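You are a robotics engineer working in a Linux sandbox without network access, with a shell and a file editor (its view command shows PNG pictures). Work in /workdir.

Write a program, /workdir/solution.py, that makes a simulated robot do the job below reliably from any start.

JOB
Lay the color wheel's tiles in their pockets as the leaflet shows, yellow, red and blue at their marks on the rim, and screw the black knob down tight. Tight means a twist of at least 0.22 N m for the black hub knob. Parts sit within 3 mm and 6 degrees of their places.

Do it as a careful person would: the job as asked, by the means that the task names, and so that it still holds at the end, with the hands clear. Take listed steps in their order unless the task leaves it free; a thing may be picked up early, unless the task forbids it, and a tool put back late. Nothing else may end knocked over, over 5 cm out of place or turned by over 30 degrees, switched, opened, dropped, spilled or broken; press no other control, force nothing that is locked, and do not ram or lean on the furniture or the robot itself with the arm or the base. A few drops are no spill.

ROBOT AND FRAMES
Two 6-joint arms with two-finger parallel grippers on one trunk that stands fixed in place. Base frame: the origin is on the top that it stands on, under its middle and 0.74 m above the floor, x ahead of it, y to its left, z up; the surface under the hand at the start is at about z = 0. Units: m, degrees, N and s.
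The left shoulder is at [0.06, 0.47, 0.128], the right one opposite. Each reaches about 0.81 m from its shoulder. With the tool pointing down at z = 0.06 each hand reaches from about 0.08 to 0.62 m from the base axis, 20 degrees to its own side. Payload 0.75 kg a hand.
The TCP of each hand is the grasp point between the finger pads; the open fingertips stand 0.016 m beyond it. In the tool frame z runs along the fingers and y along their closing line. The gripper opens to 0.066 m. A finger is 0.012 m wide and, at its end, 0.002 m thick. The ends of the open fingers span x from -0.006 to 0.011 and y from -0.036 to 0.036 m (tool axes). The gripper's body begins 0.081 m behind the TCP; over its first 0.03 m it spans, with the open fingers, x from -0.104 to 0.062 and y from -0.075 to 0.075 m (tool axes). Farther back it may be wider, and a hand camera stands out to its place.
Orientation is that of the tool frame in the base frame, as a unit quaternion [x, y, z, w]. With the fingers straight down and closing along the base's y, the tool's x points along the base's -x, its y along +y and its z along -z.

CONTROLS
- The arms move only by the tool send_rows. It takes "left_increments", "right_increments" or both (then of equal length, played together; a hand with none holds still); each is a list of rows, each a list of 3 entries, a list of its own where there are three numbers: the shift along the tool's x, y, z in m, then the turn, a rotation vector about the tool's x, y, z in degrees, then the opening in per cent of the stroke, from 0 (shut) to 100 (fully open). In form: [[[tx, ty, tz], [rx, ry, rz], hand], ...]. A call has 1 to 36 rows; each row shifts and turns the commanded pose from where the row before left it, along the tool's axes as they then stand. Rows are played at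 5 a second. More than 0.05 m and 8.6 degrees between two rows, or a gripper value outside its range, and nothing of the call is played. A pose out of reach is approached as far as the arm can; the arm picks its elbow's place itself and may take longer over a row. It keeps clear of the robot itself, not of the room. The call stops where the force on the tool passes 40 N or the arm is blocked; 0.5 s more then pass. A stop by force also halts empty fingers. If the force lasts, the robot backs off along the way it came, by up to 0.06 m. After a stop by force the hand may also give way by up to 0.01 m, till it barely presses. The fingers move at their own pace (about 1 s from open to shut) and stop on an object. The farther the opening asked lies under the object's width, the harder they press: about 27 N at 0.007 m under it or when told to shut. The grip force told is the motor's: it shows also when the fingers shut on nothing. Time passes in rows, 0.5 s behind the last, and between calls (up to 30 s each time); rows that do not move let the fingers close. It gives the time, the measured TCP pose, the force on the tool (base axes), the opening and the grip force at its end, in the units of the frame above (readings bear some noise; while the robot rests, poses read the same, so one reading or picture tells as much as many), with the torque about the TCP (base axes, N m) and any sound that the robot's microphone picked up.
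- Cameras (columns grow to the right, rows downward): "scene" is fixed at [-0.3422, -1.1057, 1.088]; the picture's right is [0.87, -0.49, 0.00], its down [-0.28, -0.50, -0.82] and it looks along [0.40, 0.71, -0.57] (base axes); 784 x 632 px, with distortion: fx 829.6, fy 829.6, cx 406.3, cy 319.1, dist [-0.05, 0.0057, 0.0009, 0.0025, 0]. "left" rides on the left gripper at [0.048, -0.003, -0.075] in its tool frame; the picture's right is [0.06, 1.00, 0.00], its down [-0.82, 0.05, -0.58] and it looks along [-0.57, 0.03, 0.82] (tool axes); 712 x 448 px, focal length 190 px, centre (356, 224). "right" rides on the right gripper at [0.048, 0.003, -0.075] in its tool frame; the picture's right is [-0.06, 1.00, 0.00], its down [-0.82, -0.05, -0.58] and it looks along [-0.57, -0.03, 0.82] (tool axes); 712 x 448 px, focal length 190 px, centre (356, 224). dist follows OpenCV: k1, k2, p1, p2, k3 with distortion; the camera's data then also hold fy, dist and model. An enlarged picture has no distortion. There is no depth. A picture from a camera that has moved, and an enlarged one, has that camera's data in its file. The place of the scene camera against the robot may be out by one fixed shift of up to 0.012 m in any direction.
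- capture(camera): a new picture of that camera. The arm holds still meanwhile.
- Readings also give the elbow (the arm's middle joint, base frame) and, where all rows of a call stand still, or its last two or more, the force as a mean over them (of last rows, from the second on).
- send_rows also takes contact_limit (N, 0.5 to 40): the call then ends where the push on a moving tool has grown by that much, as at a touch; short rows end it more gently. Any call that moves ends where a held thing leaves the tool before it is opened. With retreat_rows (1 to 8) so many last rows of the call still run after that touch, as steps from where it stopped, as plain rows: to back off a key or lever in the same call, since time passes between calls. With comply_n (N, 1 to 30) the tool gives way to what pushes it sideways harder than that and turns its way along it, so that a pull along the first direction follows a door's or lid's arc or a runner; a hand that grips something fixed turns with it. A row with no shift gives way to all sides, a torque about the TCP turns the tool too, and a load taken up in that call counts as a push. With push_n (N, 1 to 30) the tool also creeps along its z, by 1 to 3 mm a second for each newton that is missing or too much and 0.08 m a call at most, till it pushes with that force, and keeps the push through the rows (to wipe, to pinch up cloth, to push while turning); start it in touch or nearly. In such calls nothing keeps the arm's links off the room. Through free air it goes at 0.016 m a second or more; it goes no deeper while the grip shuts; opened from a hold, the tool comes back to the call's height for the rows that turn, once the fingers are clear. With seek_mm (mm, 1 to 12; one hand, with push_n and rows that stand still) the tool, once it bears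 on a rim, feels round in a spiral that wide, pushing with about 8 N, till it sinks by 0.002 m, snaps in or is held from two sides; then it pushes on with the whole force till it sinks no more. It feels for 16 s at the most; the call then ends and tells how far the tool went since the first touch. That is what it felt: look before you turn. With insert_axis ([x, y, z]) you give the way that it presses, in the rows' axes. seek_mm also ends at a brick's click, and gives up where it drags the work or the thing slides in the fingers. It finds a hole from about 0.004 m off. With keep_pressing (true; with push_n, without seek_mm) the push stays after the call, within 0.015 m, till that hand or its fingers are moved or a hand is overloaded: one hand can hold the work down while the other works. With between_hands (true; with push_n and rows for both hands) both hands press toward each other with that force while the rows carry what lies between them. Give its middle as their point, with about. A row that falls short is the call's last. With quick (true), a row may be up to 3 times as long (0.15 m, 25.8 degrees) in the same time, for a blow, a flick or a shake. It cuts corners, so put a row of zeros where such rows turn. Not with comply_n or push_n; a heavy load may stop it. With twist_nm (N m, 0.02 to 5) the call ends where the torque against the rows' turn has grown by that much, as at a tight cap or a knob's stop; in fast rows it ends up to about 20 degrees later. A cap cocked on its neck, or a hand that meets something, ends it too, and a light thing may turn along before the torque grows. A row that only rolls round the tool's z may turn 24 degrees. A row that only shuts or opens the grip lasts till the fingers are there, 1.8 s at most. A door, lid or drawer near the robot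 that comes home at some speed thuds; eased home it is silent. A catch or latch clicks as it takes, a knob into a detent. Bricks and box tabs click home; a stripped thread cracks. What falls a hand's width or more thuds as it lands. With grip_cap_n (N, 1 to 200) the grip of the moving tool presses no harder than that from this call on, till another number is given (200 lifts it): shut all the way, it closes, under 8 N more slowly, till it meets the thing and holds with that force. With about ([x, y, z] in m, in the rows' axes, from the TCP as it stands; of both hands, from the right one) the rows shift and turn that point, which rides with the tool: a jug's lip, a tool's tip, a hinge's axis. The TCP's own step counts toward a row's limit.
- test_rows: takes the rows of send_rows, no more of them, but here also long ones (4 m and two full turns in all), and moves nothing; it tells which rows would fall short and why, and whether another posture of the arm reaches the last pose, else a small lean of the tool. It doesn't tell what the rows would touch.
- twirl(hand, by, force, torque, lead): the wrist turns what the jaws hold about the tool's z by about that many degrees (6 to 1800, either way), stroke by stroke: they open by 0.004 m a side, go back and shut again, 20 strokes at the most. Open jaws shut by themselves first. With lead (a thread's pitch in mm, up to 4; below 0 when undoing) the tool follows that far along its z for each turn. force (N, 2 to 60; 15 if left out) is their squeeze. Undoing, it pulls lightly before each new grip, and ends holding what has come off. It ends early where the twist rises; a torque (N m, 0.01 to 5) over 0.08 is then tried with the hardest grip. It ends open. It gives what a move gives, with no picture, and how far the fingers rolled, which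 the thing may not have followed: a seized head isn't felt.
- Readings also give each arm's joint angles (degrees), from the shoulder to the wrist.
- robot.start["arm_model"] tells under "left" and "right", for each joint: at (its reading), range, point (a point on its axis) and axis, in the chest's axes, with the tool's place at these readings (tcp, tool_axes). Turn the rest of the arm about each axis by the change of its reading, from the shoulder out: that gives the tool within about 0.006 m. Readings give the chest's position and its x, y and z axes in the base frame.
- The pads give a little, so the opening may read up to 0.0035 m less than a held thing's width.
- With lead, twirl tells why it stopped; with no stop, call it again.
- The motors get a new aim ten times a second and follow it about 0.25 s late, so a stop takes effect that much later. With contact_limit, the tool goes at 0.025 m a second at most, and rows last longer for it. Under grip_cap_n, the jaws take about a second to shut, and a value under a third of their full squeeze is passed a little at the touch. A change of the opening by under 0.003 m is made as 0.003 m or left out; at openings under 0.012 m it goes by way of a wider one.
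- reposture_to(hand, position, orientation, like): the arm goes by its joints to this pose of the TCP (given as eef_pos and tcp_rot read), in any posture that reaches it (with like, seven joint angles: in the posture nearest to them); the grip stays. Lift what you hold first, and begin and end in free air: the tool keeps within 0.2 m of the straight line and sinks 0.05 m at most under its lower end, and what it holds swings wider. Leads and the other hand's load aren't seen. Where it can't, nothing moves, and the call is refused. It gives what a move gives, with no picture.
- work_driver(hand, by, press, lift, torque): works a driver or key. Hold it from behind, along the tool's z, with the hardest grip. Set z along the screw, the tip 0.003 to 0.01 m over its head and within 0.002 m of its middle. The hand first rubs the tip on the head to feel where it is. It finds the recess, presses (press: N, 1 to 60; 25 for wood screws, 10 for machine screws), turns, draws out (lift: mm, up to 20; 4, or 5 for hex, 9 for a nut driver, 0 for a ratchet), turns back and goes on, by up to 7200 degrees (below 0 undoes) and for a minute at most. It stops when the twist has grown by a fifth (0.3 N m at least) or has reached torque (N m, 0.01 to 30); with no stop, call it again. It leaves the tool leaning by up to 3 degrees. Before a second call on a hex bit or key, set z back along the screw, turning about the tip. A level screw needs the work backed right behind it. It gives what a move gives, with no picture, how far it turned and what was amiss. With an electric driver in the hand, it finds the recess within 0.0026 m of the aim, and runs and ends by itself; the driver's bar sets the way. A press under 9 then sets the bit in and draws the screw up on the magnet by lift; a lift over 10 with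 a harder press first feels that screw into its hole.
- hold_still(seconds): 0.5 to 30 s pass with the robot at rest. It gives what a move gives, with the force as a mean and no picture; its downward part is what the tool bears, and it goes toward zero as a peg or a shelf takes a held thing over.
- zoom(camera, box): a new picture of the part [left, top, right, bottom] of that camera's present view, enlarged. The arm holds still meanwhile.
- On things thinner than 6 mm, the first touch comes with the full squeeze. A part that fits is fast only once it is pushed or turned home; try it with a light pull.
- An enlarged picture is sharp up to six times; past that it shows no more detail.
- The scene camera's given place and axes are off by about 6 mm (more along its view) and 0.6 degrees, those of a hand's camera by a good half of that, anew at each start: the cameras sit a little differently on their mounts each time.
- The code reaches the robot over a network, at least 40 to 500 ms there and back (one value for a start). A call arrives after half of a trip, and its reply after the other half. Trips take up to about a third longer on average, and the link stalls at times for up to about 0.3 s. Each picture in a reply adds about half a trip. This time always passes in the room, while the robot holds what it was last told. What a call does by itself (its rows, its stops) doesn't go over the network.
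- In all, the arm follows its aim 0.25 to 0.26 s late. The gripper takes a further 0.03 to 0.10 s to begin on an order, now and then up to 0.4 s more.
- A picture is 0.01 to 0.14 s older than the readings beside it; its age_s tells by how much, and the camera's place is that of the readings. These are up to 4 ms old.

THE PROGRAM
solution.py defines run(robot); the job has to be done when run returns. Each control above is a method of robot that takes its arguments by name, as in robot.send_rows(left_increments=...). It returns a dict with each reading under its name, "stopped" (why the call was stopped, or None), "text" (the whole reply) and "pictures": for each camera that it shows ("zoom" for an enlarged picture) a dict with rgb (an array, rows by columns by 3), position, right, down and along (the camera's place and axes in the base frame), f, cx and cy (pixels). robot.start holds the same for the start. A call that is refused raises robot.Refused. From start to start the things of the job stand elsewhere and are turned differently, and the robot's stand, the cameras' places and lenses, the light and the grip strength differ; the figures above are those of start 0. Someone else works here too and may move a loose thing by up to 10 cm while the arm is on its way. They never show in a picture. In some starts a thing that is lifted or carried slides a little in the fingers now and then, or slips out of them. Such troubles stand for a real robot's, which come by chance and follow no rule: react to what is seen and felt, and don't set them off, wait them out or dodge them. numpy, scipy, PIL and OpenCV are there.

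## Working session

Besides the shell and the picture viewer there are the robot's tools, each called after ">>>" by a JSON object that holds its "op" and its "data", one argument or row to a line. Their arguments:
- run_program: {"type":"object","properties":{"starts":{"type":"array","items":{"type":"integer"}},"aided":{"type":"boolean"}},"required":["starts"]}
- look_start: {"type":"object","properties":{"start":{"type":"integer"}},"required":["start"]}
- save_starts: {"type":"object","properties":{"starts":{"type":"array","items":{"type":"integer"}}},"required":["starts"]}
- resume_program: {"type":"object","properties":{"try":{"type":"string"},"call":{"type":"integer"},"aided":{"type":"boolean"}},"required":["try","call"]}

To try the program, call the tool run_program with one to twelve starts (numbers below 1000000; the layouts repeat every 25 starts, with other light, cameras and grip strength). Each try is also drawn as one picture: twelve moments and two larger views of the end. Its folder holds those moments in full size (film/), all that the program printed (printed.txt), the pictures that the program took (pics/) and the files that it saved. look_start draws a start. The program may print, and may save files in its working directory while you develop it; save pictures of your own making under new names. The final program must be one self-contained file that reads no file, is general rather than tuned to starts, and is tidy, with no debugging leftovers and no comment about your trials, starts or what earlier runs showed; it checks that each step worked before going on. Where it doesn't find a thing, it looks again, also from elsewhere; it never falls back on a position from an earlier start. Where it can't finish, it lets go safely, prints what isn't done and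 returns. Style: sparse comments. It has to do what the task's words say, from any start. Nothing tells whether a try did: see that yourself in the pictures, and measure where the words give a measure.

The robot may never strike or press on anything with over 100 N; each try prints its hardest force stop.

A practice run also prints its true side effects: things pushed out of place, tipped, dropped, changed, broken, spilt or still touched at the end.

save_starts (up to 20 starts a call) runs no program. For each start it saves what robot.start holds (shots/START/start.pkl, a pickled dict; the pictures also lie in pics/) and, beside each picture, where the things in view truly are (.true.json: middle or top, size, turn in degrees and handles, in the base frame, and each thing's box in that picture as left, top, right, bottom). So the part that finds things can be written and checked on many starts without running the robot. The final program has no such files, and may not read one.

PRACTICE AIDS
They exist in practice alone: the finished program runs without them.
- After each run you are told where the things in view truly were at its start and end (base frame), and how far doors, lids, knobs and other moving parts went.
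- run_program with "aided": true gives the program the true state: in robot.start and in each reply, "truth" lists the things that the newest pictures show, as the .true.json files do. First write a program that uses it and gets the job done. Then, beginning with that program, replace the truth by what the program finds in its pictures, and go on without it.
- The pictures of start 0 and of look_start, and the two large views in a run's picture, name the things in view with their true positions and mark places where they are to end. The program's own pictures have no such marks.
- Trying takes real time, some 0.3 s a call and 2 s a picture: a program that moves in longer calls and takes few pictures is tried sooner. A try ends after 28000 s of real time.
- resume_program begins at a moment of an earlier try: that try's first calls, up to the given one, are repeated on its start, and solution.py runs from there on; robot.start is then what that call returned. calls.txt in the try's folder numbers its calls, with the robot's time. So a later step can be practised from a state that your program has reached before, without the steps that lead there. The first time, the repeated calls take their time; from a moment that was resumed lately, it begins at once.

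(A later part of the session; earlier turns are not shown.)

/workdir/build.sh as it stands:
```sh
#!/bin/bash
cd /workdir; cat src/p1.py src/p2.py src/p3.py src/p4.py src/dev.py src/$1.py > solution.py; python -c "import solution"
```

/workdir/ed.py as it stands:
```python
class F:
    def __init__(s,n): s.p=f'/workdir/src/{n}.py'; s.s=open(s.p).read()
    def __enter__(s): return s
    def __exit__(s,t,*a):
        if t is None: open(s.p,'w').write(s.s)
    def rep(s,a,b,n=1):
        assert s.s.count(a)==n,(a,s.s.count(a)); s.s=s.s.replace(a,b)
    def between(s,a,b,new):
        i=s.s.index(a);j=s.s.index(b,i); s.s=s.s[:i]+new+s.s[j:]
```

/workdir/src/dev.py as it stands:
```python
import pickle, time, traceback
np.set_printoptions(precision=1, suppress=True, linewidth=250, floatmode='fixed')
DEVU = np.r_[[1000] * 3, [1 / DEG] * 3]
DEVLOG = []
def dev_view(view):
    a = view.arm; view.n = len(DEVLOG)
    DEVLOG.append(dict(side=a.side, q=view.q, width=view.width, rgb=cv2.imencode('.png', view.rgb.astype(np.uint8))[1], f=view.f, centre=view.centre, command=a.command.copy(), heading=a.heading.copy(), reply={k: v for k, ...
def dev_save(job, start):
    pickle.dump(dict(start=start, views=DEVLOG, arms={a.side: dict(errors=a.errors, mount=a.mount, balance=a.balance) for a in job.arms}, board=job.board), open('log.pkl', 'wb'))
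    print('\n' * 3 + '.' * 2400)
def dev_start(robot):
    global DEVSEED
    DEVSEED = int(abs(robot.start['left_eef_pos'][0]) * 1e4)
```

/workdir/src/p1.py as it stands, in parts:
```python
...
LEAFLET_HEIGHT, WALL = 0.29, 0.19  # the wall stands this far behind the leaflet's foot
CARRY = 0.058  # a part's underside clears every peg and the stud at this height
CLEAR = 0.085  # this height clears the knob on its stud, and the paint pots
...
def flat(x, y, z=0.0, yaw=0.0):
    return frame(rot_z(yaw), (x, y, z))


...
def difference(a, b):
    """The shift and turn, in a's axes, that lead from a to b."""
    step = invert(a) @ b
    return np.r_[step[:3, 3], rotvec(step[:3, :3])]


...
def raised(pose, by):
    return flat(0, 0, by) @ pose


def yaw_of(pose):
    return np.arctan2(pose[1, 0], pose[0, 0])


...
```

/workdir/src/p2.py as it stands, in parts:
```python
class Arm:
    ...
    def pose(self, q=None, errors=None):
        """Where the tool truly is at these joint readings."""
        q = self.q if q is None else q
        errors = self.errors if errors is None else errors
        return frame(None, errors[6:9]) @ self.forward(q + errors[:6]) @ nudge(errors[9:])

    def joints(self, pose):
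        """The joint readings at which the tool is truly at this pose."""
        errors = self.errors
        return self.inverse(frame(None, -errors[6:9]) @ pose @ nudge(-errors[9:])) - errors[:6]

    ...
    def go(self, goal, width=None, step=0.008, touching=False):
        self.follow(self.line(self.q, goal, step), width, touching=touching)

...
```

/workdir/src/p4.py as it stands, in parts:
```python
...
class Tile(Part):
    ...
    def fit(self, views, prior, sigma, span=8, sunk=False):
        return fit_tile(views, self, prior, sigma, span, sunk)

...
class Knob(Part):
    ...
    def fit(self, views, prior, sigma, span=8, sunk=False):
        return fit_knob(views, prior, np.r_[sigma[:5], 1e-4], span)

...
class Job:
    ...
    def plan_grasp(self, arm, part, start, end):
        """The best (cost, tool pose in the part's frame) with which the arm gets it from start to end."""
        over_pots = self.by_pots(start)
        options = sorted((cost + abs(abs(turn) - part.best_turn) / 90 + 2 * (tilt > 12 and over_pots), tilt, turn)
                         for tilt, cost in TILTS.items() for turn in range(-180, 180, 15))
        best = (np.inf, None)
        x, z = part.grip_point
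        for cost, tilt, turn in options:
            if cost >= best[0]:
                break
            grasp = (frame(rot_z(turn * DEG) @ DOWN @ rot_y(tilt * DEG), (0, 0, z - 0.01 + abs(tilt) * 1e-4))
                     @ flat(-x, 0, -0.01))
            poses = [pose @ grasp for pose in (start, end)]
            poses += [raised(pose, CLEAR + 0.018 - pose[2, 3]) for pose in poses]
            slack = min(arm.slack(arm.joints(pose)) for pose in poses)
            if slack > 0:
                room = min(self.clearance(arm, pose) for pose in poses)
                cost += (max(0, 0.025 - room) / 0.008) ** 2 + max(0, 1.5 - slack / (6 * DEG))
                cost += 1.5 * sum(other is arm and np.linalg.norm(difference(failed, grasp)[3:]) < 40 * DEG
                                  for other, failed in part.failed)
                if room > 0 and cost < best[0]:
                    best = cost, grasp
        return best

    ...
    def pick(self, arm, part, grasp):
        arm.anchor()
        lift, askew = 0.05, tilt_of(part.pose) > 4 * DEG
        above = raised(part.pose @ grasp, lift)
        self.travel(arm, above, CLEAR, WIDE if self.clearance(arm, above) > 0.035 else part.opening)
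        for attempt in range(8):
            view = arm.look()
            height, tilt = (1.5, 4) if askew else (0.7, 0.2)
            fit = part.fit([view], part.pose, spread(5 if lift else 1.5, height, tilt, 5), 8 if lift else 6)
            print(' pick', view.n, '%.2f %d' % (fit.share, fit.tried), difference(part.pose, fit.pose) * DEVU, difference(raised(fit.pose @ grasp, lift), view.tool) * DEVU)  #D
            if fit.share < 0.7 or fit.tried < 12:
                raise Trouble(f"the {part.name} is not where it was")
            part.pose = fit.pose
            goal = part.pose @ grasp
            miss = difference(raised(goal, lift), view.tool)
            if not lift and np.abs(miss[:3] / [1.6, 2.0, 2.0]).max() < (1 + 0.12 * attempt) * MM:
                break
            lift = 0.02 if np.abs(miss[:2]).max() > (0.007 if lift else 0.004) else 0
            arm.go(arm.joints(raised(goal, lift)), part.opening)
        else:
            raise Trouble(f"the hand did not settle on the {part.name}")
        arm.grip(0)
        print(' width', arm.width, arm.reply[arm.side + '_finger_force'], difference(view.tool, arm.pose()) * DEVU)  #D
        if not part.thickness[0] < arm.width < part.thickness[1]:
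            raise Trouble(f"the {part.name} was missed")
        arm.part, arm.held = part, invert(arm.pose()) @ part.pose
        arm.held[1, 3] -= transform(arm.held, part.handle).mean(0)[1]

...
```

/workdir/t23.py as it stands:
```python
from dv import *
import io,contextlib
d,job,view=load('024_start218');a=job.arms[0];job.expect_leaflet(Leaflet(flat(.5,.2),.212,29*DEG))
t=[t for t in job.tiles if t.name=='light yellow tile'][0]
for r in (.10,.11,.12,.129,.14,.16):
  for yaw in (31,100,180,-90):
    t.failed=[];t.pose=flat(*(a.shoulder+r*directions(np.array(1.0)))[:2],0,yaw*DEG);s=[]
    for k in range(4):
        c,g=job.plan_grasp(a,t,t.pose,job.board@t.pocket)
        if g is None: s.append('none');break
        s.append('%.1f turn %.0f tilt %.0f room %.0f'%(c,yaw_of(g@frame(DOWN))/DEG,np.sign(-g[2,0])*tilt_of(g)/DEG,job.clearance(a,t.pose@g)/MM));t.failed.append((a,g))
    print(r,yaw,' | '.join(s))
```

```bash
cd /workdir && cat > e1.py <<'E'
from ed import *
with F('p1') as f:
    f.rep('''def yaw_of(pose):''','''def backed(pose, by):
    """A tool that points down, drawn back along its own axis till it is this much higher."""
    return pose @ flat(0, 0, by / pose[2, 2])


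def yaw_of(pose):''')
with F('p4') as f:
    f.rep('above = raised(part.pose @ grasp, lift)','above = backed(part.pose @ grasp, lift)')
    f.rep('difference(raised(fit.pose @ grasp, lift), view.tool)','difference(backed(fit.pose @ grasp, lift), view.tool)')
    f.rep('miss = difference(raised(goal, lift), view.tool)','miss = difference(backed(goal, lift), view.tool)')
    f.rep('arm.go(arm.joints(raised(goal, lift)), part.opening)','arm.go(arm.joints(backed(goal, lift)), part.opening)')
    f.rep('''            poses = [pose @ grasp for pose in (start, end)]
''','''            poses = [start @ grasp, backed(start @ grasp, APPROACH), end @ grasp]
''')
    f.rep('lift, askew = 0.05, ','lift, askew = APPROACH, ')
with F('p1') as f:
    f.rep('''CARRY = 0.058''','''APPROACH = 0.05  # the hand takes its first look at a part from this much higher
CARRY = 0.058''')
E
python e1.py && ./build.sh x0 && python t23.py | cut -c1-110 | sed -n 9,20p; python t6.py 2>&1 | cut -c1-150 | head -90
```

```text
0.12 31 2.8 turn 30 tilt -24 room 20 | 4.3 turn 30 tilt -24 room 20 | 5.8 turn 30 tilt -24 room 20 | 7.3 turn 
0.12 100 2.9 turn -45 tilt -24 room 20 | 4.4 turn -45 tilt -24 room 20 | 5.9 turn -45 tilt -24 room 20 | 7.4 t
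0.12 180 3.8 turn -120 tilt -24 room 20 | 5.3 turn -120 tilt -24 room 20 | 6.8 turn -120 tilt -24 room 20 | 8.
0.12 -90 4.1 turn 150 tilt -24 room 20 | 5.6 turn 150 tilt -24 room 20 | 7.1 turn 150 tilt -24 room 20 | 8.6 t
0.129 31 2.4 turn 30 tilt -24 room 29 | 3.9 turn 30 tilt -24 room 29 | 4.5 turn -15 tilt -24 room 14 | 5.4 tur
0.129 100 2.4 turn -30 tilt -24 room 26 | 3.4 turn -75 tilt -24 room 19 | 3.9 turn -30 tilt -24 room 26 | 4.9 
0.129 180 3.3 turn -105 tilt -24 room 24 | 4.0 turn -150 tilt -24 room 21 | 4.8 turn -105 tilt -24 room 24 | 5
0.129 -90 3.7 turn 120 tilt -24 room 21 | 3.9 turn 165 tilt -24 room 24 | 5.2 turn 120 tilt -24 room 21 | 5.4 
0.14 31 2.0 turn 30 tilt -12 room 18 | 2.6 turn -15 tilt -24 room 24 | 3.5 turn 30 tilt -12 room 18 | 3.8 turn
0.14 100 2.1 turn -45 tilt -12 room 18 | 2.8 turn 0 tilt -24 room 23 | 3.6 turn -45 tilt -12 room 18 | 3.7 tur
0.14 180 3.0 turn -120 tilt -12 room 18 | 3.6 turn -75 tilt -24 room 18 | 3.9 turn -165 tilt -24 room 23 | 4.5
0.14 -90 3.3 turn 105 tilt -24 room 23 | 3.7 turn 150 tilt -24 room 40 | 4.6 turn -165 tilt -24 room 18 | 4.8 
0 3s rows 18 
1 3s rows 18 
   light red l 16/25(178 25) 52/25(25 157) tight route -6.5 [178, 25] tight route -1.9 [26, 157] 
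2 3s rows 19 
3 2s rows 19 
   light red l 24/25(177 25) 22/25(25 148) tight route -3.4 [177, 25] 
4 2s rows 20 
5 3s rows 18 
6 3s rows 18 
7 3s rows 18 
8 2s rows 19 
9 2s rows 22 
10 3s rows 19 
11 3s rows 18 
12 4s rows 20 
13 5s rows 18 
14 2s rows 22 
15 3s rows 19 
16 2s rows 20 
17 4s rows 18 
18 2s rows 19 
19 3s rows 18 
20 3s rows 21 
21 4s rows 19 
22 2s rows 21 
23 3s rows 20 
24 3s rows 19 
```

```bash
cd /workdir && cat runs/01[789]_*/printed.txt runs/02[34]_*/printed.txt | grep -E "^(Trying|Going|Stopped|Not done)" | sed -E 's/(dark|bright|light) [a-z]+ tile/TILE/' | sort | uniq -c | sort -rn; python -c "import pyflakes" ; python -c "import pycodestyle"; python -c "import black"; awk 'length>110 && !/#D$/ {print FILENAME": "FNR": "length}' src/p?.py
```

```text
     26 Trying again: the TILE is not where it was.
     10 Trying again: the board was lost from view.
      9 Trying again: the TILE did not go down.
      7 Trying again: the left arm did not get there (out of reach).
      5 Going on without it: the TILE was not found.
      3 Going on without it: no arm can take the TILE to its place.
      2 Trying again: the left arm did not get there (stopped in row 3 (left hand): the force on the tool passed its limit at 41 N (the readings are from after the stop); the commanded pose is now the measured one).
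      2 Stopped: not every tile is laid.
      2 Going on without it: the TILE could not be put in its place.
      1 Trying again: the left arm did not get there (stopped in row 5 (left hand): the held thing left the tool; the commanded pose is now the measured one).
      1 Trying again: the left arm did not get there (stopped in row 4 (left hand): the force on the tool passed its limit at 40 N (the readings are from after the stop); the commanded pose is now the measured one).
      1 Trying again: the left arm did not get there (stopped in row 34 (left hand): the arm was blocked (arm near the robot's body); the commanded pose is now the measured one).
      1 Trying again: the left arm did not get there (stopped in row 2 (left hand): the force on the tool passed its limit at 47 N (the readings are from after the stop); the commanded pose is now the measured one).
      1 Trying again: the hand did not settle on the TILE.
      1 Not done: the TILE is not laid; the knob is not screwed down.
      1 Not done: the TILE is not laid; the bright orange tile is not laid; the knob is not screwed down.
src/p3.py: 471: 111
src/p4.py: 128: 114
src/p4.py: 134: 111
src/p4.py: 390: 114
src/p4.py: 505: 115
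src/p4.py: 587: 112
src/p4.py: 616: 117
src/p4.py: 653: 112Traceback (most recent call last):
  File "<string>", line 1, in <module>
    import pyflakes
ModuleNotFoundError: No module named 'pyflakes'
Traceback (most recent call last):
  File "<string>", line 1, in <module>
    import pycodestyle
ModuleNotFoundError: No module named 'pycodestyle'
Traceback (most recent call last):
  File "<string>", line 1, in <module>
    import black
ModuleNotFoundError: No module named 'black'
```

>>> {"op": "run_program", "data": {
  "starts": [168,193,224,226,237,228]
}}

```text
start 168: the program ran to its end; ended at 927 s after 488 calls; force stops 0; side effects: none; picture: runs/028_start168/film.png
truly, at the start (base frame, m): round wheel board middle [0.33, 0.195, 0.023], turned -90.0 degrees; light yellow tile middle [0.117, 0.579, 0.012], turned -59.0 degrees; light orange tile middle [0.062, 0.077, 0.012], turned 22.0 degrees; light red tile middle [0.156, -0.143, 0.012], turned -130.0 degrees; light purple tile middle [0.206, 0.4, 0.012], turned -100.0 degrees; light blue tile middle [0.11, -0.051, 0.012], turned -122.0 degrees; light green tile middle [0.224, 0.481, 0.012], turned -61.0 degrees; bright yellow tile middle [0.384, 0.411, 0.012], turned -85.0 degrees; bright orange tile middle [0.455, -0.027, 0.012], turned -97.0 degrees; bright red tile middle [0.288, 0.378, 0.012], turned -163.0 degrees; bright purple tile middle [0.266, -0.005, 0.012], turned -75.0 degrees; bright blue tile middle [0.455, 0.398, 0.012], turned -108.0 degrees; bright green tile middle [0.367, -0.01, 0.012], turned -89.0 degrees; dark yellow tile middle [0.38, -0.129, 0.012], turned -78.0 degrees; dark orange tile middle [0.301, 0.493, 0.012], turned -86.0 degrees;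 dark red tile middle [0.483, 0.56, 0.012], turned -126.0 degrees
truly, at the end (base frame, m): round wheel board middle [0.324, 0.203, 0.023], turned -94.0 degrees; light yellow tile middle [0.356, 0.2, 0.032], turned -94.0 degrees; light orange tile middle [0.338, 0.173, 0.032], turned -154.0 degrees; light red tile middle [0.306, 0.176, 0.032], turned 146.0 degrees; light purple tile middle [0.292, 0.206, 0.032], turned 86.0 degrees; light blue tile middle [0.311, 0.232, 0.032], turned 26.0 degrees; light green tile middle [0.343, 0.229, 0.032], turned -34.0 degrees; bright yellow tile middle [0.39, 0.198, 0.032], turned -94.0 degrees; bright orange tile middle [0.353, 0.144, 0.032], turned -154.0 degrees; bright red tile middle [0.288, 0.148, 0.032], turned 146.0 degrees; bright purple tile middle [0.259, 0.206, 0.032], turned 86.0 degrees; bright blue tile middle [0.295, 0.262, 0.032], turned 26.0 degrees; bright green tile middle [0.362, 0.257, 0.032], turned -34.0 degrees; dark yellow tile middle [0.422, 0.196, 0.032], turned -94.0 degrees; dark orange tile middle [0.368, 0.114, 0.032], turned -154.0 degrees; dark red tile middle [0.27, 0.121, 0.032], turned 146.0 degrees
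3 0.027
 tighten 0.49 -37.2 -34.8 0.027
 knob 177 0.82 56 [ 0.1  0.1 28.6 -0.1 -0.3 -0.0]
Done.



.............................................................................................................................................................................................................................................................................................................................................................................................................................................................................................................................................................................................................................................................................................................................................................................................................................................................................................................................................................................................................................................................................................................................................................................................................................................................................................................................................................................................................................................................................................................................................................................................................................................................................................................................................................................................................................................................................................................................................................................................................................................................................................................................................................................................................................................................................................................................................................................................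...................................................................................................

start 193: the program ran to its end; ended at 1037 s after 499 calls; force stops 0; side effects: none; picture: runs/028_start193/film.png
truly, at the start (base frame, m): round wheel board middle [0.33, 0.195, 0.023], turned -90.0 degrees; light orange tile middle [0.062, 0.077, 0.012], turned 22.0 degrees; light red tile middle [0.156, -0.143, 0.012], turned -130.0 degrees; light purple tile middle [0.206, 0.4, 0.012], turned -100.0 degrees; light blue tile middle [0.11, -0.051, 0.012], turned -122.0 degrees; light green tile middle [0.224, 0.481, 0.012], turned -61.0 degrees; bright yellow tile middle [0.384, 0.411, 0.012], turned -85.0 degrees; bright orange tile middle [0.455, -0.027, 0.012], turned -97.0 degrees; bright red tile middle [0.288, 0.378, 0.012], turned -163.0 degrees; bright purple tile middle [0.266, -0.005, 0.012], turned -75.0 degrees; bright blue tile middle [0.455, 0.398, 0.012], turned -108.0 degrees; bright green tile middle [0.367, -0.01, 0.012], turned -89.0 degrees; dark yellow tile middle [0.38, -0.129, 0.012], turned -78.0 degrees; dark orange tile middle [0.301, 0.493, 0.012], turned -86.0 degrees; dark red tile middle [0.483, 0.56, 0.012], turned -126.0 degrees; dark purple tile middle [0.55, -0.048, 0.012], turned 82.0 degrees
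truly, at the end (base frame, m): round wheel board middle [0.324, 0.201, 0.023], turned -93.0 degrees; light yellow tile middle [0.356, 0.199, 0.032], turned -93.0 degrees; light orange tile middle [0.338, 0.172, 0.032], turned -153.0 degrees; light red tile middle [0.306, 0.173, 0.032], turned 146.0 degrees; light purple tile middle [0.292, 0.203, 0.032], turned 87.0 degrees; light blue tile middle [0.31, 0.23, 0.032], turned 27.0 degrees; light green tile middle [0.342, 0.227, 0.032], turned -33.0 degrees; bright yellow tile middle [0.39, 0.196, 0.032], turned -93.0 degrees; bright orange tile middle [0.354, 0.142, 0.032], turned -153.0 degrees; bright red tile middle [0.288, 0.145, 0.032], turned 147.0 degrees; bright purple tile middle [0.258, 0.205, 0.032], turned 87.0 degrees; bright blue tile middle [0.295, 0.26, 0.032], turned 27.0 degrees; bright green tile middle [0.361, 0.256, 0.032], turned -33.0 degrees; dark yellow tile middle [0.422, 0.195, 0.032], turned -93.0 degrees; dark orange tile middle [0.368, 0.113, 0.032], turned -153.0 degrees; dark red tile middle [0.271, 0.118, 0.032], turned 147.0 degrees
4 0.027
 tighten 0.51 -54.8 -52.9 0.027
 knob 180 0.81 54 [-0.0 -0.1 28.6 -0.1  0.4  0.0]
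Done.



.......................................................................................................................................................................................................................................................................................................................................................................................................................................................................................................................................................................................................................................................................................................................................................................................................................................................................................................................................................................................................................................................................................................................................................................................................................................................................................................................................................................................................................................................................................................................................................................................................................................................................................................................................................................................................................................................................................................................................................................................................................................................................................................................................................................................................................................................................................................................................................................................................................................................................................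.........

start 224: the program ran to its end; ended at 931 s after 562 calls; force stops 0; side effects: none; picture: runs/028_start224/film.png
truly, at the start (base frame, m): round wheel board middle [0.38, 0.145, 0.023], turned -90.0 degrees; light orange tile middle [0.238, -0.062, 0.012], turned 142.0 degrees; light red tile middle [0.191, -0.199, 0.012], turned -75.0 degrees; light purple tile middle [0.196, 0.336, 0.012], turned -96.0 degrees; light blue tile middle [0.158, -0.091, 0.012], turned -81.0 degrees; light green tile middle [0.266, 0.369, 0.012], turned -73.0 degrees; bright yellow tile middle [0.414, 0.347, 0.012], turned -89.0 degrees; bright orange tile middle [0.496, -0.062, 0.012], turned -90.0 degrees; bright red tile middle [0.358, 0.35, 0.012], turned -88.0 degrees; bright purple tile middle [0.362, -0.057, 0.012], turned -101.0 degrees; bright blue tile middle [0.496, 0.352, 0.012], turned -90.0 degrees; bright green tile middle [0.438, -0.052, 0.012], turned 98.0 degrees; dark yellow tile middle [0.456, -0.155, 0.012], turned -170.0 degrees; dark orange tile middle [0.334, 0.476, 0.012], turned -85.0 degrees; dark red tile middle [0.62, 0.379, 0.012], turned 155.0 degrees; dark purple tile middle [0.623, -0.19, 0.012], turned -149.0 degrees
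truly, at the end (base frame, m): round wheel board middle [0.376, 0.149, 0.023], turned -92.0 degrees; light yellow tile middle [0.408, 0.148, 0.032], turned -91.0 degrees; light orange tile middle [0.39, 0.121, 0.032], turned -151.0 degrees; light red tile middle [0.358, 0.122, 0.032], turned 148.0 degrees; light purple tile middle [0.343, 0.151, 0.032], turned 88.0 degrees; light blue tile middle [0.36, 0.178, 0.032], turned 28.0 degrees; light green tile middle [0.392, 0.176, 0.032], turned -32.0 degrees; bright yellow tile middle [0.442, 0.148, 0.032], turned -91.0 degrees; bright orange tile middle [0.406, 0.092, 0.032], turned -152.0 degrees; bright red tile middle [0.341, 0.094, 0.032], turned 148.0 degrees; bright purple tile middle [0.31, 0.151, 0.032], turned 88.0 degrees; bright blue tile middle [0.345, 0.207, 0.032], turned 28.0 degrees; bright green tile middle [0.41, 0.206, 0.032], turned -32.0 degrees; dark yellow tile middle [0.474, 0.146, 0.032], turned -92.0 degrees; dark orange tile middle [0.422, 0.063, 0.032], turned -152.0 degrees; dark red tile middle [0.324, 0.066, 0.032], turned 148.0 degrees
5 0.027
 tighten 0.55 -45.1 -43.0 0.027
 knob 204 0.85 54 [-0.1 -0.0 29.1 -0.2  0.3  0.0]
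Done.



.......................................................................................................................................................................................................................................................................................................................................................................................................................................................................................................................................................................................................................................................................................................................................................................................................................................................................................................................................................................................................................................................................................................................................................................................................................................................................................................................................................................................................................................................................................................................................................................................................................................................................................................................................................................................................................................................................................................................................................................................................................................................................................................................................................................................................................................................................................................................................................................................................................................................................................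.........

start 226: the program ran to its end; ended at 1015 s after 521 calls; force stops 0; side effects: none; picture: runs/028_start226/film.png
truly, at the start (base frame, m): round wheel board middle [0.319, 0.159, 0.023], turned -90.0 degrees; light yellow tile middle [0.141, 0.359, 0.012], turned 154.0 degrees; light orange tile middle [0.241, -0.019, 0.012], turned -155.0 degrees; light red tile middle [0.075, -0.14, 0.012], turned 4.0 degrees; light purple tile middle [0.115, 0.212, 0.012], turned -82.0 degrees; light blue tile middle [0.138, -0.076, 0.012], turned 7.0 degrees; light green tile middle [0.188, 0.447, 0.012], turned -126.0 degrees; bright yellow tile middle [0.365, 0.358, 0.012], turned -95.0 degrees; bright orange tile middle [0.446, -0.062, 0.012], turned -90.0 degrees; bright red tile middle [0.272, 0.361, 0.012], turned -100.0 degrees; bright purple tile middle [0.328, -0.042, 0.012], turned -97.0 degrees; bright blue tile middle [0.433, 0.36, 0.012], turned -87.0 degrees; bright green tile middle [0.385, -0.043, 0.012], turned -91.0 degrees; dark yellow tile middle [0.375, -0.174, 0.012], turned -90.0 degrees; dark orange tile middle [0.287, 0.482, 0.012], turned -85.0 degrees; dark red tile middle [0.555, 0.432, 0.012], turned 44.0 degrees
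truly, at the end (base frame, m): round wheel board middle [0.317, 0.164, 0.023], turned -95.0 degrees; light yellow tile middle [0.349, 0.161, 0.032], turned -95.0 degrees; light orange tile middle [0.33, 0.135, 0.032], turned -155.0 degrees; light red tile middle [0.298, 0.138, 0.032], turned 145.0 degrees; light purple tile middle [0.285, 0.167, 0.032], turned 85.0 degrees; light blue tile middle [0.303, 0.194, 0.032], turned 25.0 degrees; light green tile middle [0.336, 0.19, 0.032], turned -35.0 degrees; bright yellow tile middle [0.383, 0.158, 0.032], turned -95.0 degrees; bright orange tile middle [0.345, 0.105, 0.032], turned -156.0 degrees; bright red tile middle [0.279, 0.111, 0.032], turned 144.0 degrees; bright purple tile middle [0.251, 0.171, 0.032], turned 84.0 degrees; bright blue tile middle [0.289, 0.224, 0.032], turned 25.0 degrees; bright green tile middle [0.355, 0.218, 0.032], turned -35.0 degrees; dark yellow tile middle [0.415, 0.155, 0.032], turned -95.0 degrees; dark orange tile middle [0.359, 0.075, 0.032], turned -155.0 degrees; dark red tile middle [0.26, 0.084, 0.032], turned 145.0 degrees
0.0284
 tighten 0.56 -31.0 -28.7 0.0284
 knob 193 0.82 55 [ 0.4 -0.1 28.4 -0.1  0.3 -0.0]
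Done.



.......................................................................................................................................................................................................................................................................................................................................................................................................................................................................................................................................................................................................................................................................................................................................................................................................................................................................................................................................................................................................................................................................................................................................................................................................................................................................................................................................................................................................................................................................................................................................................................................................................................................................................................................................................................................................................................................................................................................................................................................................................................................................................................................................................................................................................................................................................................................................................................................................................................................................................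.........

start 237: the program ran to its end; ended at 1180 s after 562 calls; force stops 0; side effects: none; picture: runs/028_start237/film.png
truly, at the start (base frame, m): round wheel board middle [0.382, 0.144, 0.023], turned -90.0 degrees; light yellow tile middle [0.279, 0.489, 0.012], turned -140.0 degrees; light orange tile middle [0.133, 0.035, 0.012], turned -71.0 degrees; light red tile middle [0.146, -0.197, 0.012], turned -91.0 degrees; light purple tile middle [0.174, 0.198, 0.012], turned -114.0 degrees; light blue tile middle [0.262, -0.065, 0.012], turned -101.0 degrees; light green tile middle [0.123, 0.342, 0.012], turned -12.0 degrees; bright yellow tile middle [0.407, 0.339, 0.012], turned -86.0 degrees; bright orange tile middle [0.504, -0.075, 0.012], turned -96.0 degrees; bright red tile middle [0.345, 0.348, 0.012], turned -99.0 degrees; bright purple tile middle [0.324, -0.056, 0.012], turned -85.0 degrees; bright blue tile middle [0.579, 0.352, 0.012], turned -93.0 degrees; bright green tile middle [0.422, -0.047, 0.012], turned 34.0 degrees; dark yellow tile middle [0.426, -0.165, 0.012], turned -94.0 degrees; dark orange tile middle [0.358, 0.476, 0.012], turned 90.0 degrees; dark red tile middle [0.517, 0.44, 0.012], turned 0.0 degrees
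truly, at the end (base frame, m): round wheel board middle [0.377, 0.149, 0.023], turned -93.0 degrees; light yellow tile middle [0.409, 0.147, 0.032], turned -93.0 degrees; light orange tile middle [0.392, 0.12, 0.032], turned -153.0 degrees; light red tile middle [0.359, 0.121, 0.032], turned 147.0 degrees; light purple tile middle [0.344, 0.15, 0.032], turned 87.0 degrees; light blue tile middle [0.362, 0.178, 0.032], turned 28.0 degrees; light green tile middle [0.394, 0.175, 0.032], turned -33.0 degrees; bright yellow tile middle [0.442, 0.146, 0.032], turned -93.0 degrees; bright orange tile middle [0.407, 0.09, 0.032], turned -153.0 degrees; bright red tile middle [0.341, 0.093, 0.032], turned 147.0 degrees; bright purple tile middle [0.311, 0.151, 0.032], turned 87.0 degrees; bright blue tile middle [0.346, 0.207, 0.032], turned 28.0 degrees; bright green tile middle [0.412, 0.204, 0.032], turned -33.0 degrees; dark yellow tile middle [0.475, 0.144, 0.032], turned -93.0 degrees; dark orange tile middle [0.422, 0.061, 0.032], turned -153.0 degrees; dark red tile middle [0.323, 0.066, 0.032], turned 147.0 degrees
0.0279
 tighten 0.49 -70.2 -68.5 0.0279
 knob 207 0.87 55 [ 0.1 -0.1 28.5 -0.9  0.7  0.0]
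Done.



.......................................................................................................................................................................................................................................................................................................................................................................................................................................................................................................................................................................................................................................................................................................................................................................................................................................................................................................................................................................................................................................................................................................................................................................................................................................................................................................................................................................................................................................................................................................................................................................................................................................................................................................................................................................................................................................................................................................................................................................................................................................................................................................................................................................................................................................................................................................................................................................................................................................................................................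.........

start 228: the program ran to its end; ended at 986 s after 591 calls; force stops 0; side effects: none; picture: runs/028_start228/film.png
truly, at the start (base frame, m): round wheel board middle [0.356, 0.148, 0.023], turned -94.0 degrees; light yellow tile middle [0.227, 0.515, 0.012], turned 100.0 degrees; light orange tile middle [0.175, -0.012, 0.012], turned -97.0 degrees; light red tile middle [0.089, -0.088, 0.012], turned 86.0 degrees; light purple tile middle [0.286, 0.335, 0.012], turned 98.0 degrees; light blue tile middle [0.286, -0.089, 0.012], turned -101.0 degrees; light green tile middle [0.261, 0.442, 0.012], turned -137.0 degrees; bright yellow tile middle [0.413, 0.354, 0.012], turned -108.0 degrees; bright orange tile middle [0.479, -0.067, 0.012], turned -89.0 degrees; bright red tile middle [0.342, 0.352, 0.012], turned -90.0 degrees; bright purple tile middle [0.361, -0.058, 0.012], turned -80.0 degrees; bright blue tile middle [0.484, 0.352, 0.012], turned -100.0 degrees; bright green tile middle [0.419, -0.058, 0.012], turned -90.0 degrees; dark yellow tile middle [0.439, -0.203, 0.012], turned -94.0 degrees; dark orange tile middle [0.36, 0.481, 0.012], turned -87.0 degrees; dark red tile middle [0.599, 0.425, 0.012], turned 20.0 degrees
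truly, at the end (base frame, m): round wheel board middle [0.355, 0.15, 0.023], turned -94.0 degrees; light yellow tile middle [0.387, 0.147, 0.032], turned -95.0 degrees; light orange tile middle [0.37, 0.12, 0.032], turned -154.0 degrees; light red tile middle [0.337, 0.123, 0.032], turned 146.0 degrees; light purple tile middle [0.323, 0.153, 0.032], turned 86.0 degrees; light blue tile middle [0.341, 0.179, 0.032], turned 26.0 degrees; light green tile middle [0.373, 0.176, 0.032], turned -34.0 degrees; bright yellow tile middle [0.421, 0.145, 0.032], turned -94.0 degrees; bright orange tile middle [0.384, 0.09, 0.032], turned -154.0 degrees; bright red tile middle [0.319, 0.095, 0.032], turned 146.0 degrees; bright purple tile middle [0.289, 0.154, 0.032], turned 86.0 degrees; bright blue tile middle [0.326, 0.209, 0.032], turned 26.0 degrees; bright green tile middle [0.393, 0.204, 0.032], turned -35.0 degrees; dark yellow tile middle [0.454, 0.142, 0.032], turned -94.0 degrees; dark orange tile middle [0.398, 0.061, 0.032], turned -154.0 degrees; dark red tile middle [0.3, 0.068, 0.032], turned 146.0 degrees
0.0274
 tighten 0.51 -19.1 -17.1 0.0274
 knob 220 0.91 53 [ 0.3 -0.1 28.0 -0.4 -0.5 -0.0]
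Done.



.......................................................................................................................................................................................................................................................................................................................................................................................................................................................................................................................................................................................................................................................................................................................................................................................................................................................................................................................................................................................................................................................................................................................................................................................................................................................................................................................................................................................................................................................................................................................................................................................................................................................................................................................................................................................................................................................................................................................................................................................................................................................................................................................................................................................................................................................................................................................................................................................................................................................................................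.........
```

```bash
cd /workdir && cp solution.py tmp/solution_028.py; python st.py 028_; grep -n -E "left the tool|was blocked|passed its limit|did not settle" runs/01[789]_*/printed.txt runs/02[34]_*/printed.txt | grep Trying | cut -c1-130; grep -A4 "^light yellow" runs/028_start168/printed.txt runs/028_start193/printed.txt runs/028_start226/printed.txt -h | cut -c1-150
```

```text
== 028_start168
   27 tight route -15.5 [30, 95]
== 028_start193
   198 Trying again: the light orange tile is not where it was.
== 028_start224
== 028_start226
   50  fallen 0.96 180 [278.2 258.6  22.4] 3.23298649146751
   181 tight route -1.0 [190, 33]
   259  board? 0.54 772 185
== 028_start228
   196 tight route -6.1 [199, 25]
   200 tight route -2.1 [24, 165]
== 028_start237
S 109 looks 4.2 max 17; descents 1.11; first ok 0.93; pushes 1.17
seat 109 share [0.69 0.74 0.82 1.  ] overhang [0.4  0.7  1.07 2.4 ]
inspect 117 share [0.   0.   0.94 1.  ] overhang [0.5 0.8 1.  2.2]
down overhang [0.5 0.8 1.4] h [-0.3  0.   0.5  1.1  2.8] share [0.65 0.9  0.99]
runs/017_start124/printed.txt:286:Trying again: the left arm did not get there (stopped in row 3 (left hand): the force on the too
runs/017_start124/printed.txt:373:Trying again: the left arm did not get there (stopped in row 5 (left hand): the held thing left 
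runs/017_start124/printed.txt:512:Trying again: the left arm did not get there (stopped in row 4 (left hand): the force on the too
runs/017_start124/printed.txt:575:Trying again: the left arm did not get there (stopped in row 2 (left hand): the force on the too
runs/017_start124/printed.txt:619:Trying again: the left arm did not get there (stopped in row 3 (left hand): the force on the too
runs/017_start124/printed.txt:651:Trying again: the hand did not settle on the bright purple tile.
runs/018_start118/printed.txt:188:Trying again: the left arm did not get there (stopped in row 34 (left hand): the arm was blocked
light yellow tile left 2.4 turn 30 tilt 24 [127.7 579.0   0.0] None t 590.4
 pick 134 0.93 55 [ 0.9 -0.4  1.2 -0.0  0.0 -0.6] [-1.8  1.6 -0.4  0.4  0.0 -1.1]
 pick 135 0.88 32 [ 0.2  0.2  0.0 -0.0  0.0  0.2] [-0.4 -0.0  0.5 -0.1  0.1  0.3]
 width 0.0105 33.2 [ 0.5 -0.4  0.0 -0.1  0.2 -0.1]
 set S 0 0 136 1.00 32 [-0.3  0.4 -0.4  0.0 -0.2 -0.1] | 0.93 990 [ 0.4 -0.4  0.4 -0.0] | [-6.3  3.2  4.1  2.4  3.8 -0.4] 7.0 h 38.0
--
light yellow tile left 2.4 turn 30 tilt 24 [127.4 579.3   0.0] None t 641.4
 pick 134 0.93 55 [ 1.5 -0.8  0.3 -0.0  0.0  0.3] [-0.0  1.7  0.1  0.0 -0.2 -0.0]
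 pick 135 0.88 32 [-0.3  0.1 -0.1 -0.0 -0.0 -0.2] [-0.8 -0.4 -1.0  0.2 -0.1 -0.2]
 width 0.0104 33.0 [ 0.0 -0.6  0.2 -0.0  0.1  0.0]
 set S 0 0 136 1.00 31 [-0.4  0.5 -0.4 -0.1 -0.0  0.0] | 0.90 803 [ 1.0  0.1  0.2 -0.1] | [-8.3  3.8  4.1  2.2  3.9 -0.0] 9.1 h 37.3
--
light yellow tile left 2.4 turn 30 tilt 24 [146.3 362.0   0.0] None t 668.1
 pick 148 1.00 55 [ 0.5 -0.0  0.9 -0.0  0.0  0.2] [ 0.2 -0.3  1.7  0.2 -0.6  0.2]
 pick 149 1.00 37 [ 0.2 -0.3  0.3 -0.0 -0.0  0.1] [-0.7  1.3  0.0 -0.2 -0.2  0.3]
 width 0.0104 32.9 [-0.5  0.1  0.6 -0.1  0.2 -0.1]
 set S 0 0 150 1.00 31 [ 0.2  0.6 -1.3 -0.3 -0.1  0.4] | 0.90 892 [-0.4 -0.0  0.3  0.2] | [-6.5  5.0  4.0  2.8  3.5  0.1] 7.6 h 36.1
```

```bash
cd /workdir && sed -n '36,60p;244,275p' runs/028_start226/printed.txt | cut -c1-190
```

```text
 set S 0 0 30 0.99 70 [ 0.3  0.0 -0.4  0.3  1.1 -0.0] | 0.95 235 [-0.4 -0.4 -0.0 -0.1] | [ 7.7  2.6  3.3  1.9 -5.1  0.2] 8.0 h 37.9
 set S 0 0 31 1.00 70 [-0.1 -0.0 -0.1  0.1 -0.2  0.0] | 0.96 226 [ 0.1  0.2 -0.1 -0.0] | [-1.3 -1.5  3.0  0.1 -0.4 -0.0] 1.9 h 9.6
 set S 1 0 32 1.00 70 [-0.0  0.0 -0.0  0.0 -0.1 -0.0] | 0.96 227 [-0.1 -0.1 -0.1  0.0] | [-1.0 -1.4  3.0 -0.3 -0.1 -0.2] 1.7 h 9.5
 set S 2 0 33 0.99 70 [-0.0  0.1 -0.0 -0.1 -0.2 -0.2] | 0.96 222 [-0.0 -0.2 -0.0  0.0] | [-0.5  0.6  3.0 -0.3  0.1  0.1] 0.8 h 9.4
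 set S 2 1 34 0.86 70 [-2.0  0.5  1.4  1.3  7.9 -0.0] | 0.93 209 [-0.1  0.3 -0.2 -0.0] | [-0.4  1.4  2.9  0.6  3.8  0.3] 1.5 h 2.3
 set S 0 0 35 0.87 70 [-1.6  0.3  1.3  0.6  2.4 -0.1] | 0.96 223 [ 0.1 -0.1  0.0  0.0] | [-1.9  0.6  2.9  0.8  2.4  0.3] 1.9 h 10.5
 set S 1 0 36 0.87 70 [-1.5  0.4  1.4  0.5  2.8 -0.1] | 0.94 218 [ 0.1  0.0  0.1 -0.0] | [ 0.4 -1.1  3.0 -0.4  0.4 -0.2] 0.8 h 9.3
 set S 1 1 37 1.00 70 [-2.0 -0.2  1.2 -1.5  7.1 -0.3] | 0.91 202 [-0.2  0.1  0.0  0.0] | [-0.1 -1.0  2.8 -1.3  2.0 -0.5] 1.2 h 2.9
 set S 1 2 38 1.00 70 [-1.9 -0.2  1.2 -1.6  6.7 -0.8] | 0.92 202 [ 0.1 -0.2 -0.2 -0.0] | [-0.2 -1.0  2.7 -1.3  1.5 -0.4] 1.2 h 2.8
 seat dark blue tile 39 0.83 92 [ 0.5 -2.6  0.9 -0.1  0.1 -0.9] 2.4
 seat dark blue tile 40 0.74 92 [-0.2 -1.6  0.6 -0.0  0.1 -1.0] 2.0
 seat dark blue tile 41 0.68 92 [-0.3 -1.7  0.4 -0.1  0.0 -1.2] 2.2
 search 42
 search 43
 fallen 0.96 180 [278.2 258.6  22.4] 3.23298649146751
dark blue tile left 0.0 turn 0 tilt 0 [278.2 258.6  22.4] None t 213.9
 pick 44 0.95 92 [-0.2 -0.5  0.5  0.1  0.0 -0.8] [ 0.6 -0.3  1.3  0.2 -0.1 -0.9]
 pick 45 0.99 71 [-0.2  0.1 -0.2  0.0 -0.1  0.2] [ 0.5 -0.2  0.1 -0.2 -0.1  0.5]
 width 0.0104 33.0 [-0.2 -0.4  0.4  0.3  0.2  0.3]
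 set S 0 0 46 1.00 70 [ 0.5  0.0 -0.2  0.1  0.9 -0.5] | 0.97 226 [-0.1 -0.1  0.0 -0.1] | [10.0  3.6  3.3  2.0 -5.3 -0.1] 10.7 h 36.8
 set S 0 0 47 1.00 70 [-0.0  0.0 -0.0  0.0 -0.2  0.0] | 0.97 229 [ 0.2  0.1  0.1 -0.0] | [-1.4 -0.2  3.0 -0.3 -0.2 -0.1] 1.4 h 8.8
 set S 1 0 48 1.00 70 [-0.0  0.0 -0.0 -0.1  0.1 -0.0] | 0.96 231 [ 0.2  0.1  0.1 -0.0] | [-1.0  0.4  3.0  0.2  0.3 -0.1] 1.1 h 10.1
 set S 1 1 49 0.99 70 [-0.6 -0.1  0.3 -0.2  0.8  0.0] | 0.96 207 [-0.3 -0.1 -0.2 -0.0] | [0.6 0.2 0.1 0.1 0.2 0.1] 0.6 h -0.1
 seat dark blue tile 50 1.00 90 [ 0.4 -0.5  0.3 -0.0 -0.0 -0.3] 0.4
dark red tile left 0.0 turn 0 tilt 0 [555.9 450.2   0.0] None t 244.6
 pick 177 0.86 59 [ 0.1  0.4  0.4 -0.1  0.0 -0.0] [-0.3 -0.7  0.8 -0.1  0.1  0.0]
 width 0.0273 33.0 [-0.1  0.1  0.9 -0.0 -0.0  0.1]
  wide 0.78 0.78 [ 0.5  0.0 -0.4 -0.4 -0.6  0.0]
 set S 0 0 178 0.78 36 [ 0.5  0.0 -0.6 -0.3 -0.3  0.0] | 0.96 835 [-0.1 -0.2  0.2  0.0] | [-0.6  4.9  6.1  1.5  1.1  0.2] 4.9 h 20.1
  wide 0.72 0.71 [-0.1  0.0  0.1 -0.1 -0.2  0.0]
 set S 0 0 179 0.72 36 [-0.1  0.0  0.1 -0.1 -0.0 -0.0] | 0.96 815 [ 0.1  0.1  0.3 -0.0] | [ 0.9  0.3  6.0  0.1 -0.3 -0.4] 0.9 h 14.1
 set S 1 0 180 0.92 36 [-0.1 -0.0  0.1  0.0 -0.0  0.0] | 0.96 807 [-0.1 -0.1  0.3 -0.0] | [-1.7  0.5  6.0  0.3  0.3  0.1] 1.8 h 13.1
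  wide 0.78 0.77 [-0.2 -0.1  0.1 -0.3 -0.1  0.0]
 set S 2 0 181 0.78 36 [-0.2 -0.1  0.1 -0.2  0.0 -0.0] | 0.94 815 [ 0.0 -0.0  0.4  0.0] | [-0.9 -0.8  6.0 -0.3  0.1  0.0] 1.2 h 13.7
 set S 2 1 182 0.86 36 [ 0.1 -0.3  0.0 -0.3 -0.5 -0.0] | 0.91 772 [-0.5  0.5  0.1  0.1] | [ 0.4  0.0 -1.5  0.2  0.2  0.1] 0.4 h -1.5
 knob 183 0.79 56 [-0.0  0.1 34.8 -1.0  0.4 -0.0]
 grip | 0.97 [ 0.5  0.2 -0.1] [  1.2  -0.7 -39.5   0.1   0.1   0.2]
 knob 184 0.84 55 [-0.0  0.1 35.7 -0.2  0.2 -0.0]
 grip | 0.90 [-0.2 -0.1 -0.0] [-0.2  0.4  1.7 -0.1 -0.2  0.1]
 stroke 0.18 [0.0, -1.4, -0.3] 0.0284
 board? 0.54 772 185
 knob 185 0.81 54 [-0.0  0.0 34.9 -0.7  0.1 -0.0]
 grip | 0.54 [-0.3 -0.1 -1.8] [ 0.3  0.3  1.6  0.0 -0.3 -0.1]
 stroke 0.14 [-1.2, -0.7, -0.8] 0.027
 knob 186 0.70 57 [-0.1 -0.1 34.2 -0.0  0.4 -0.0]
 grip | 0.86 [-0.1  0.4 -0.2] [ 0.4  0.3  1.2 -0.0 -0.4 -0.4]
 stroke 0.14 [-1.3, 0.4, -0.2] 0.0287
 knob 187 0.80 59 [-0.1 -0.0 32.6 -0.5  0.0  0.0]
 grip | 0.90 [-0.1  0.4 -0.0] [ 1.1  0.3  1.0 -0.0 -0.2 -0.2]
 stroke 0.12 [0.4, -0.3, -0.2] 0.0281
 knob 188 0.83 58 [-0.0 -0.2 32.2 -0.1  0.2 -0.0]
 grip | 0.91 [-0.1  0.5 -0.2] [ 1.4 -0.2  0.9  0.0 -0.1 -0.4]
 stroke 0.17 [-0.7, 0.7, 0.2] 0.0273
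 knob 189 0.84 58 [-0.1 -0.1 31.1 -0.0  0.4 -0.0]
 grip | 0.89 [-0.5  0.9 -0.4] [ 1.3 -0.4  0.9 -0.1 -0.2 -0.2]
 stroke 0.13 [1.2, 0.0, 0.0] 0.029
 knob 190 0.80 59 [-0.1 -0.1 30.0  0.4 -0.4 -0.0]
```

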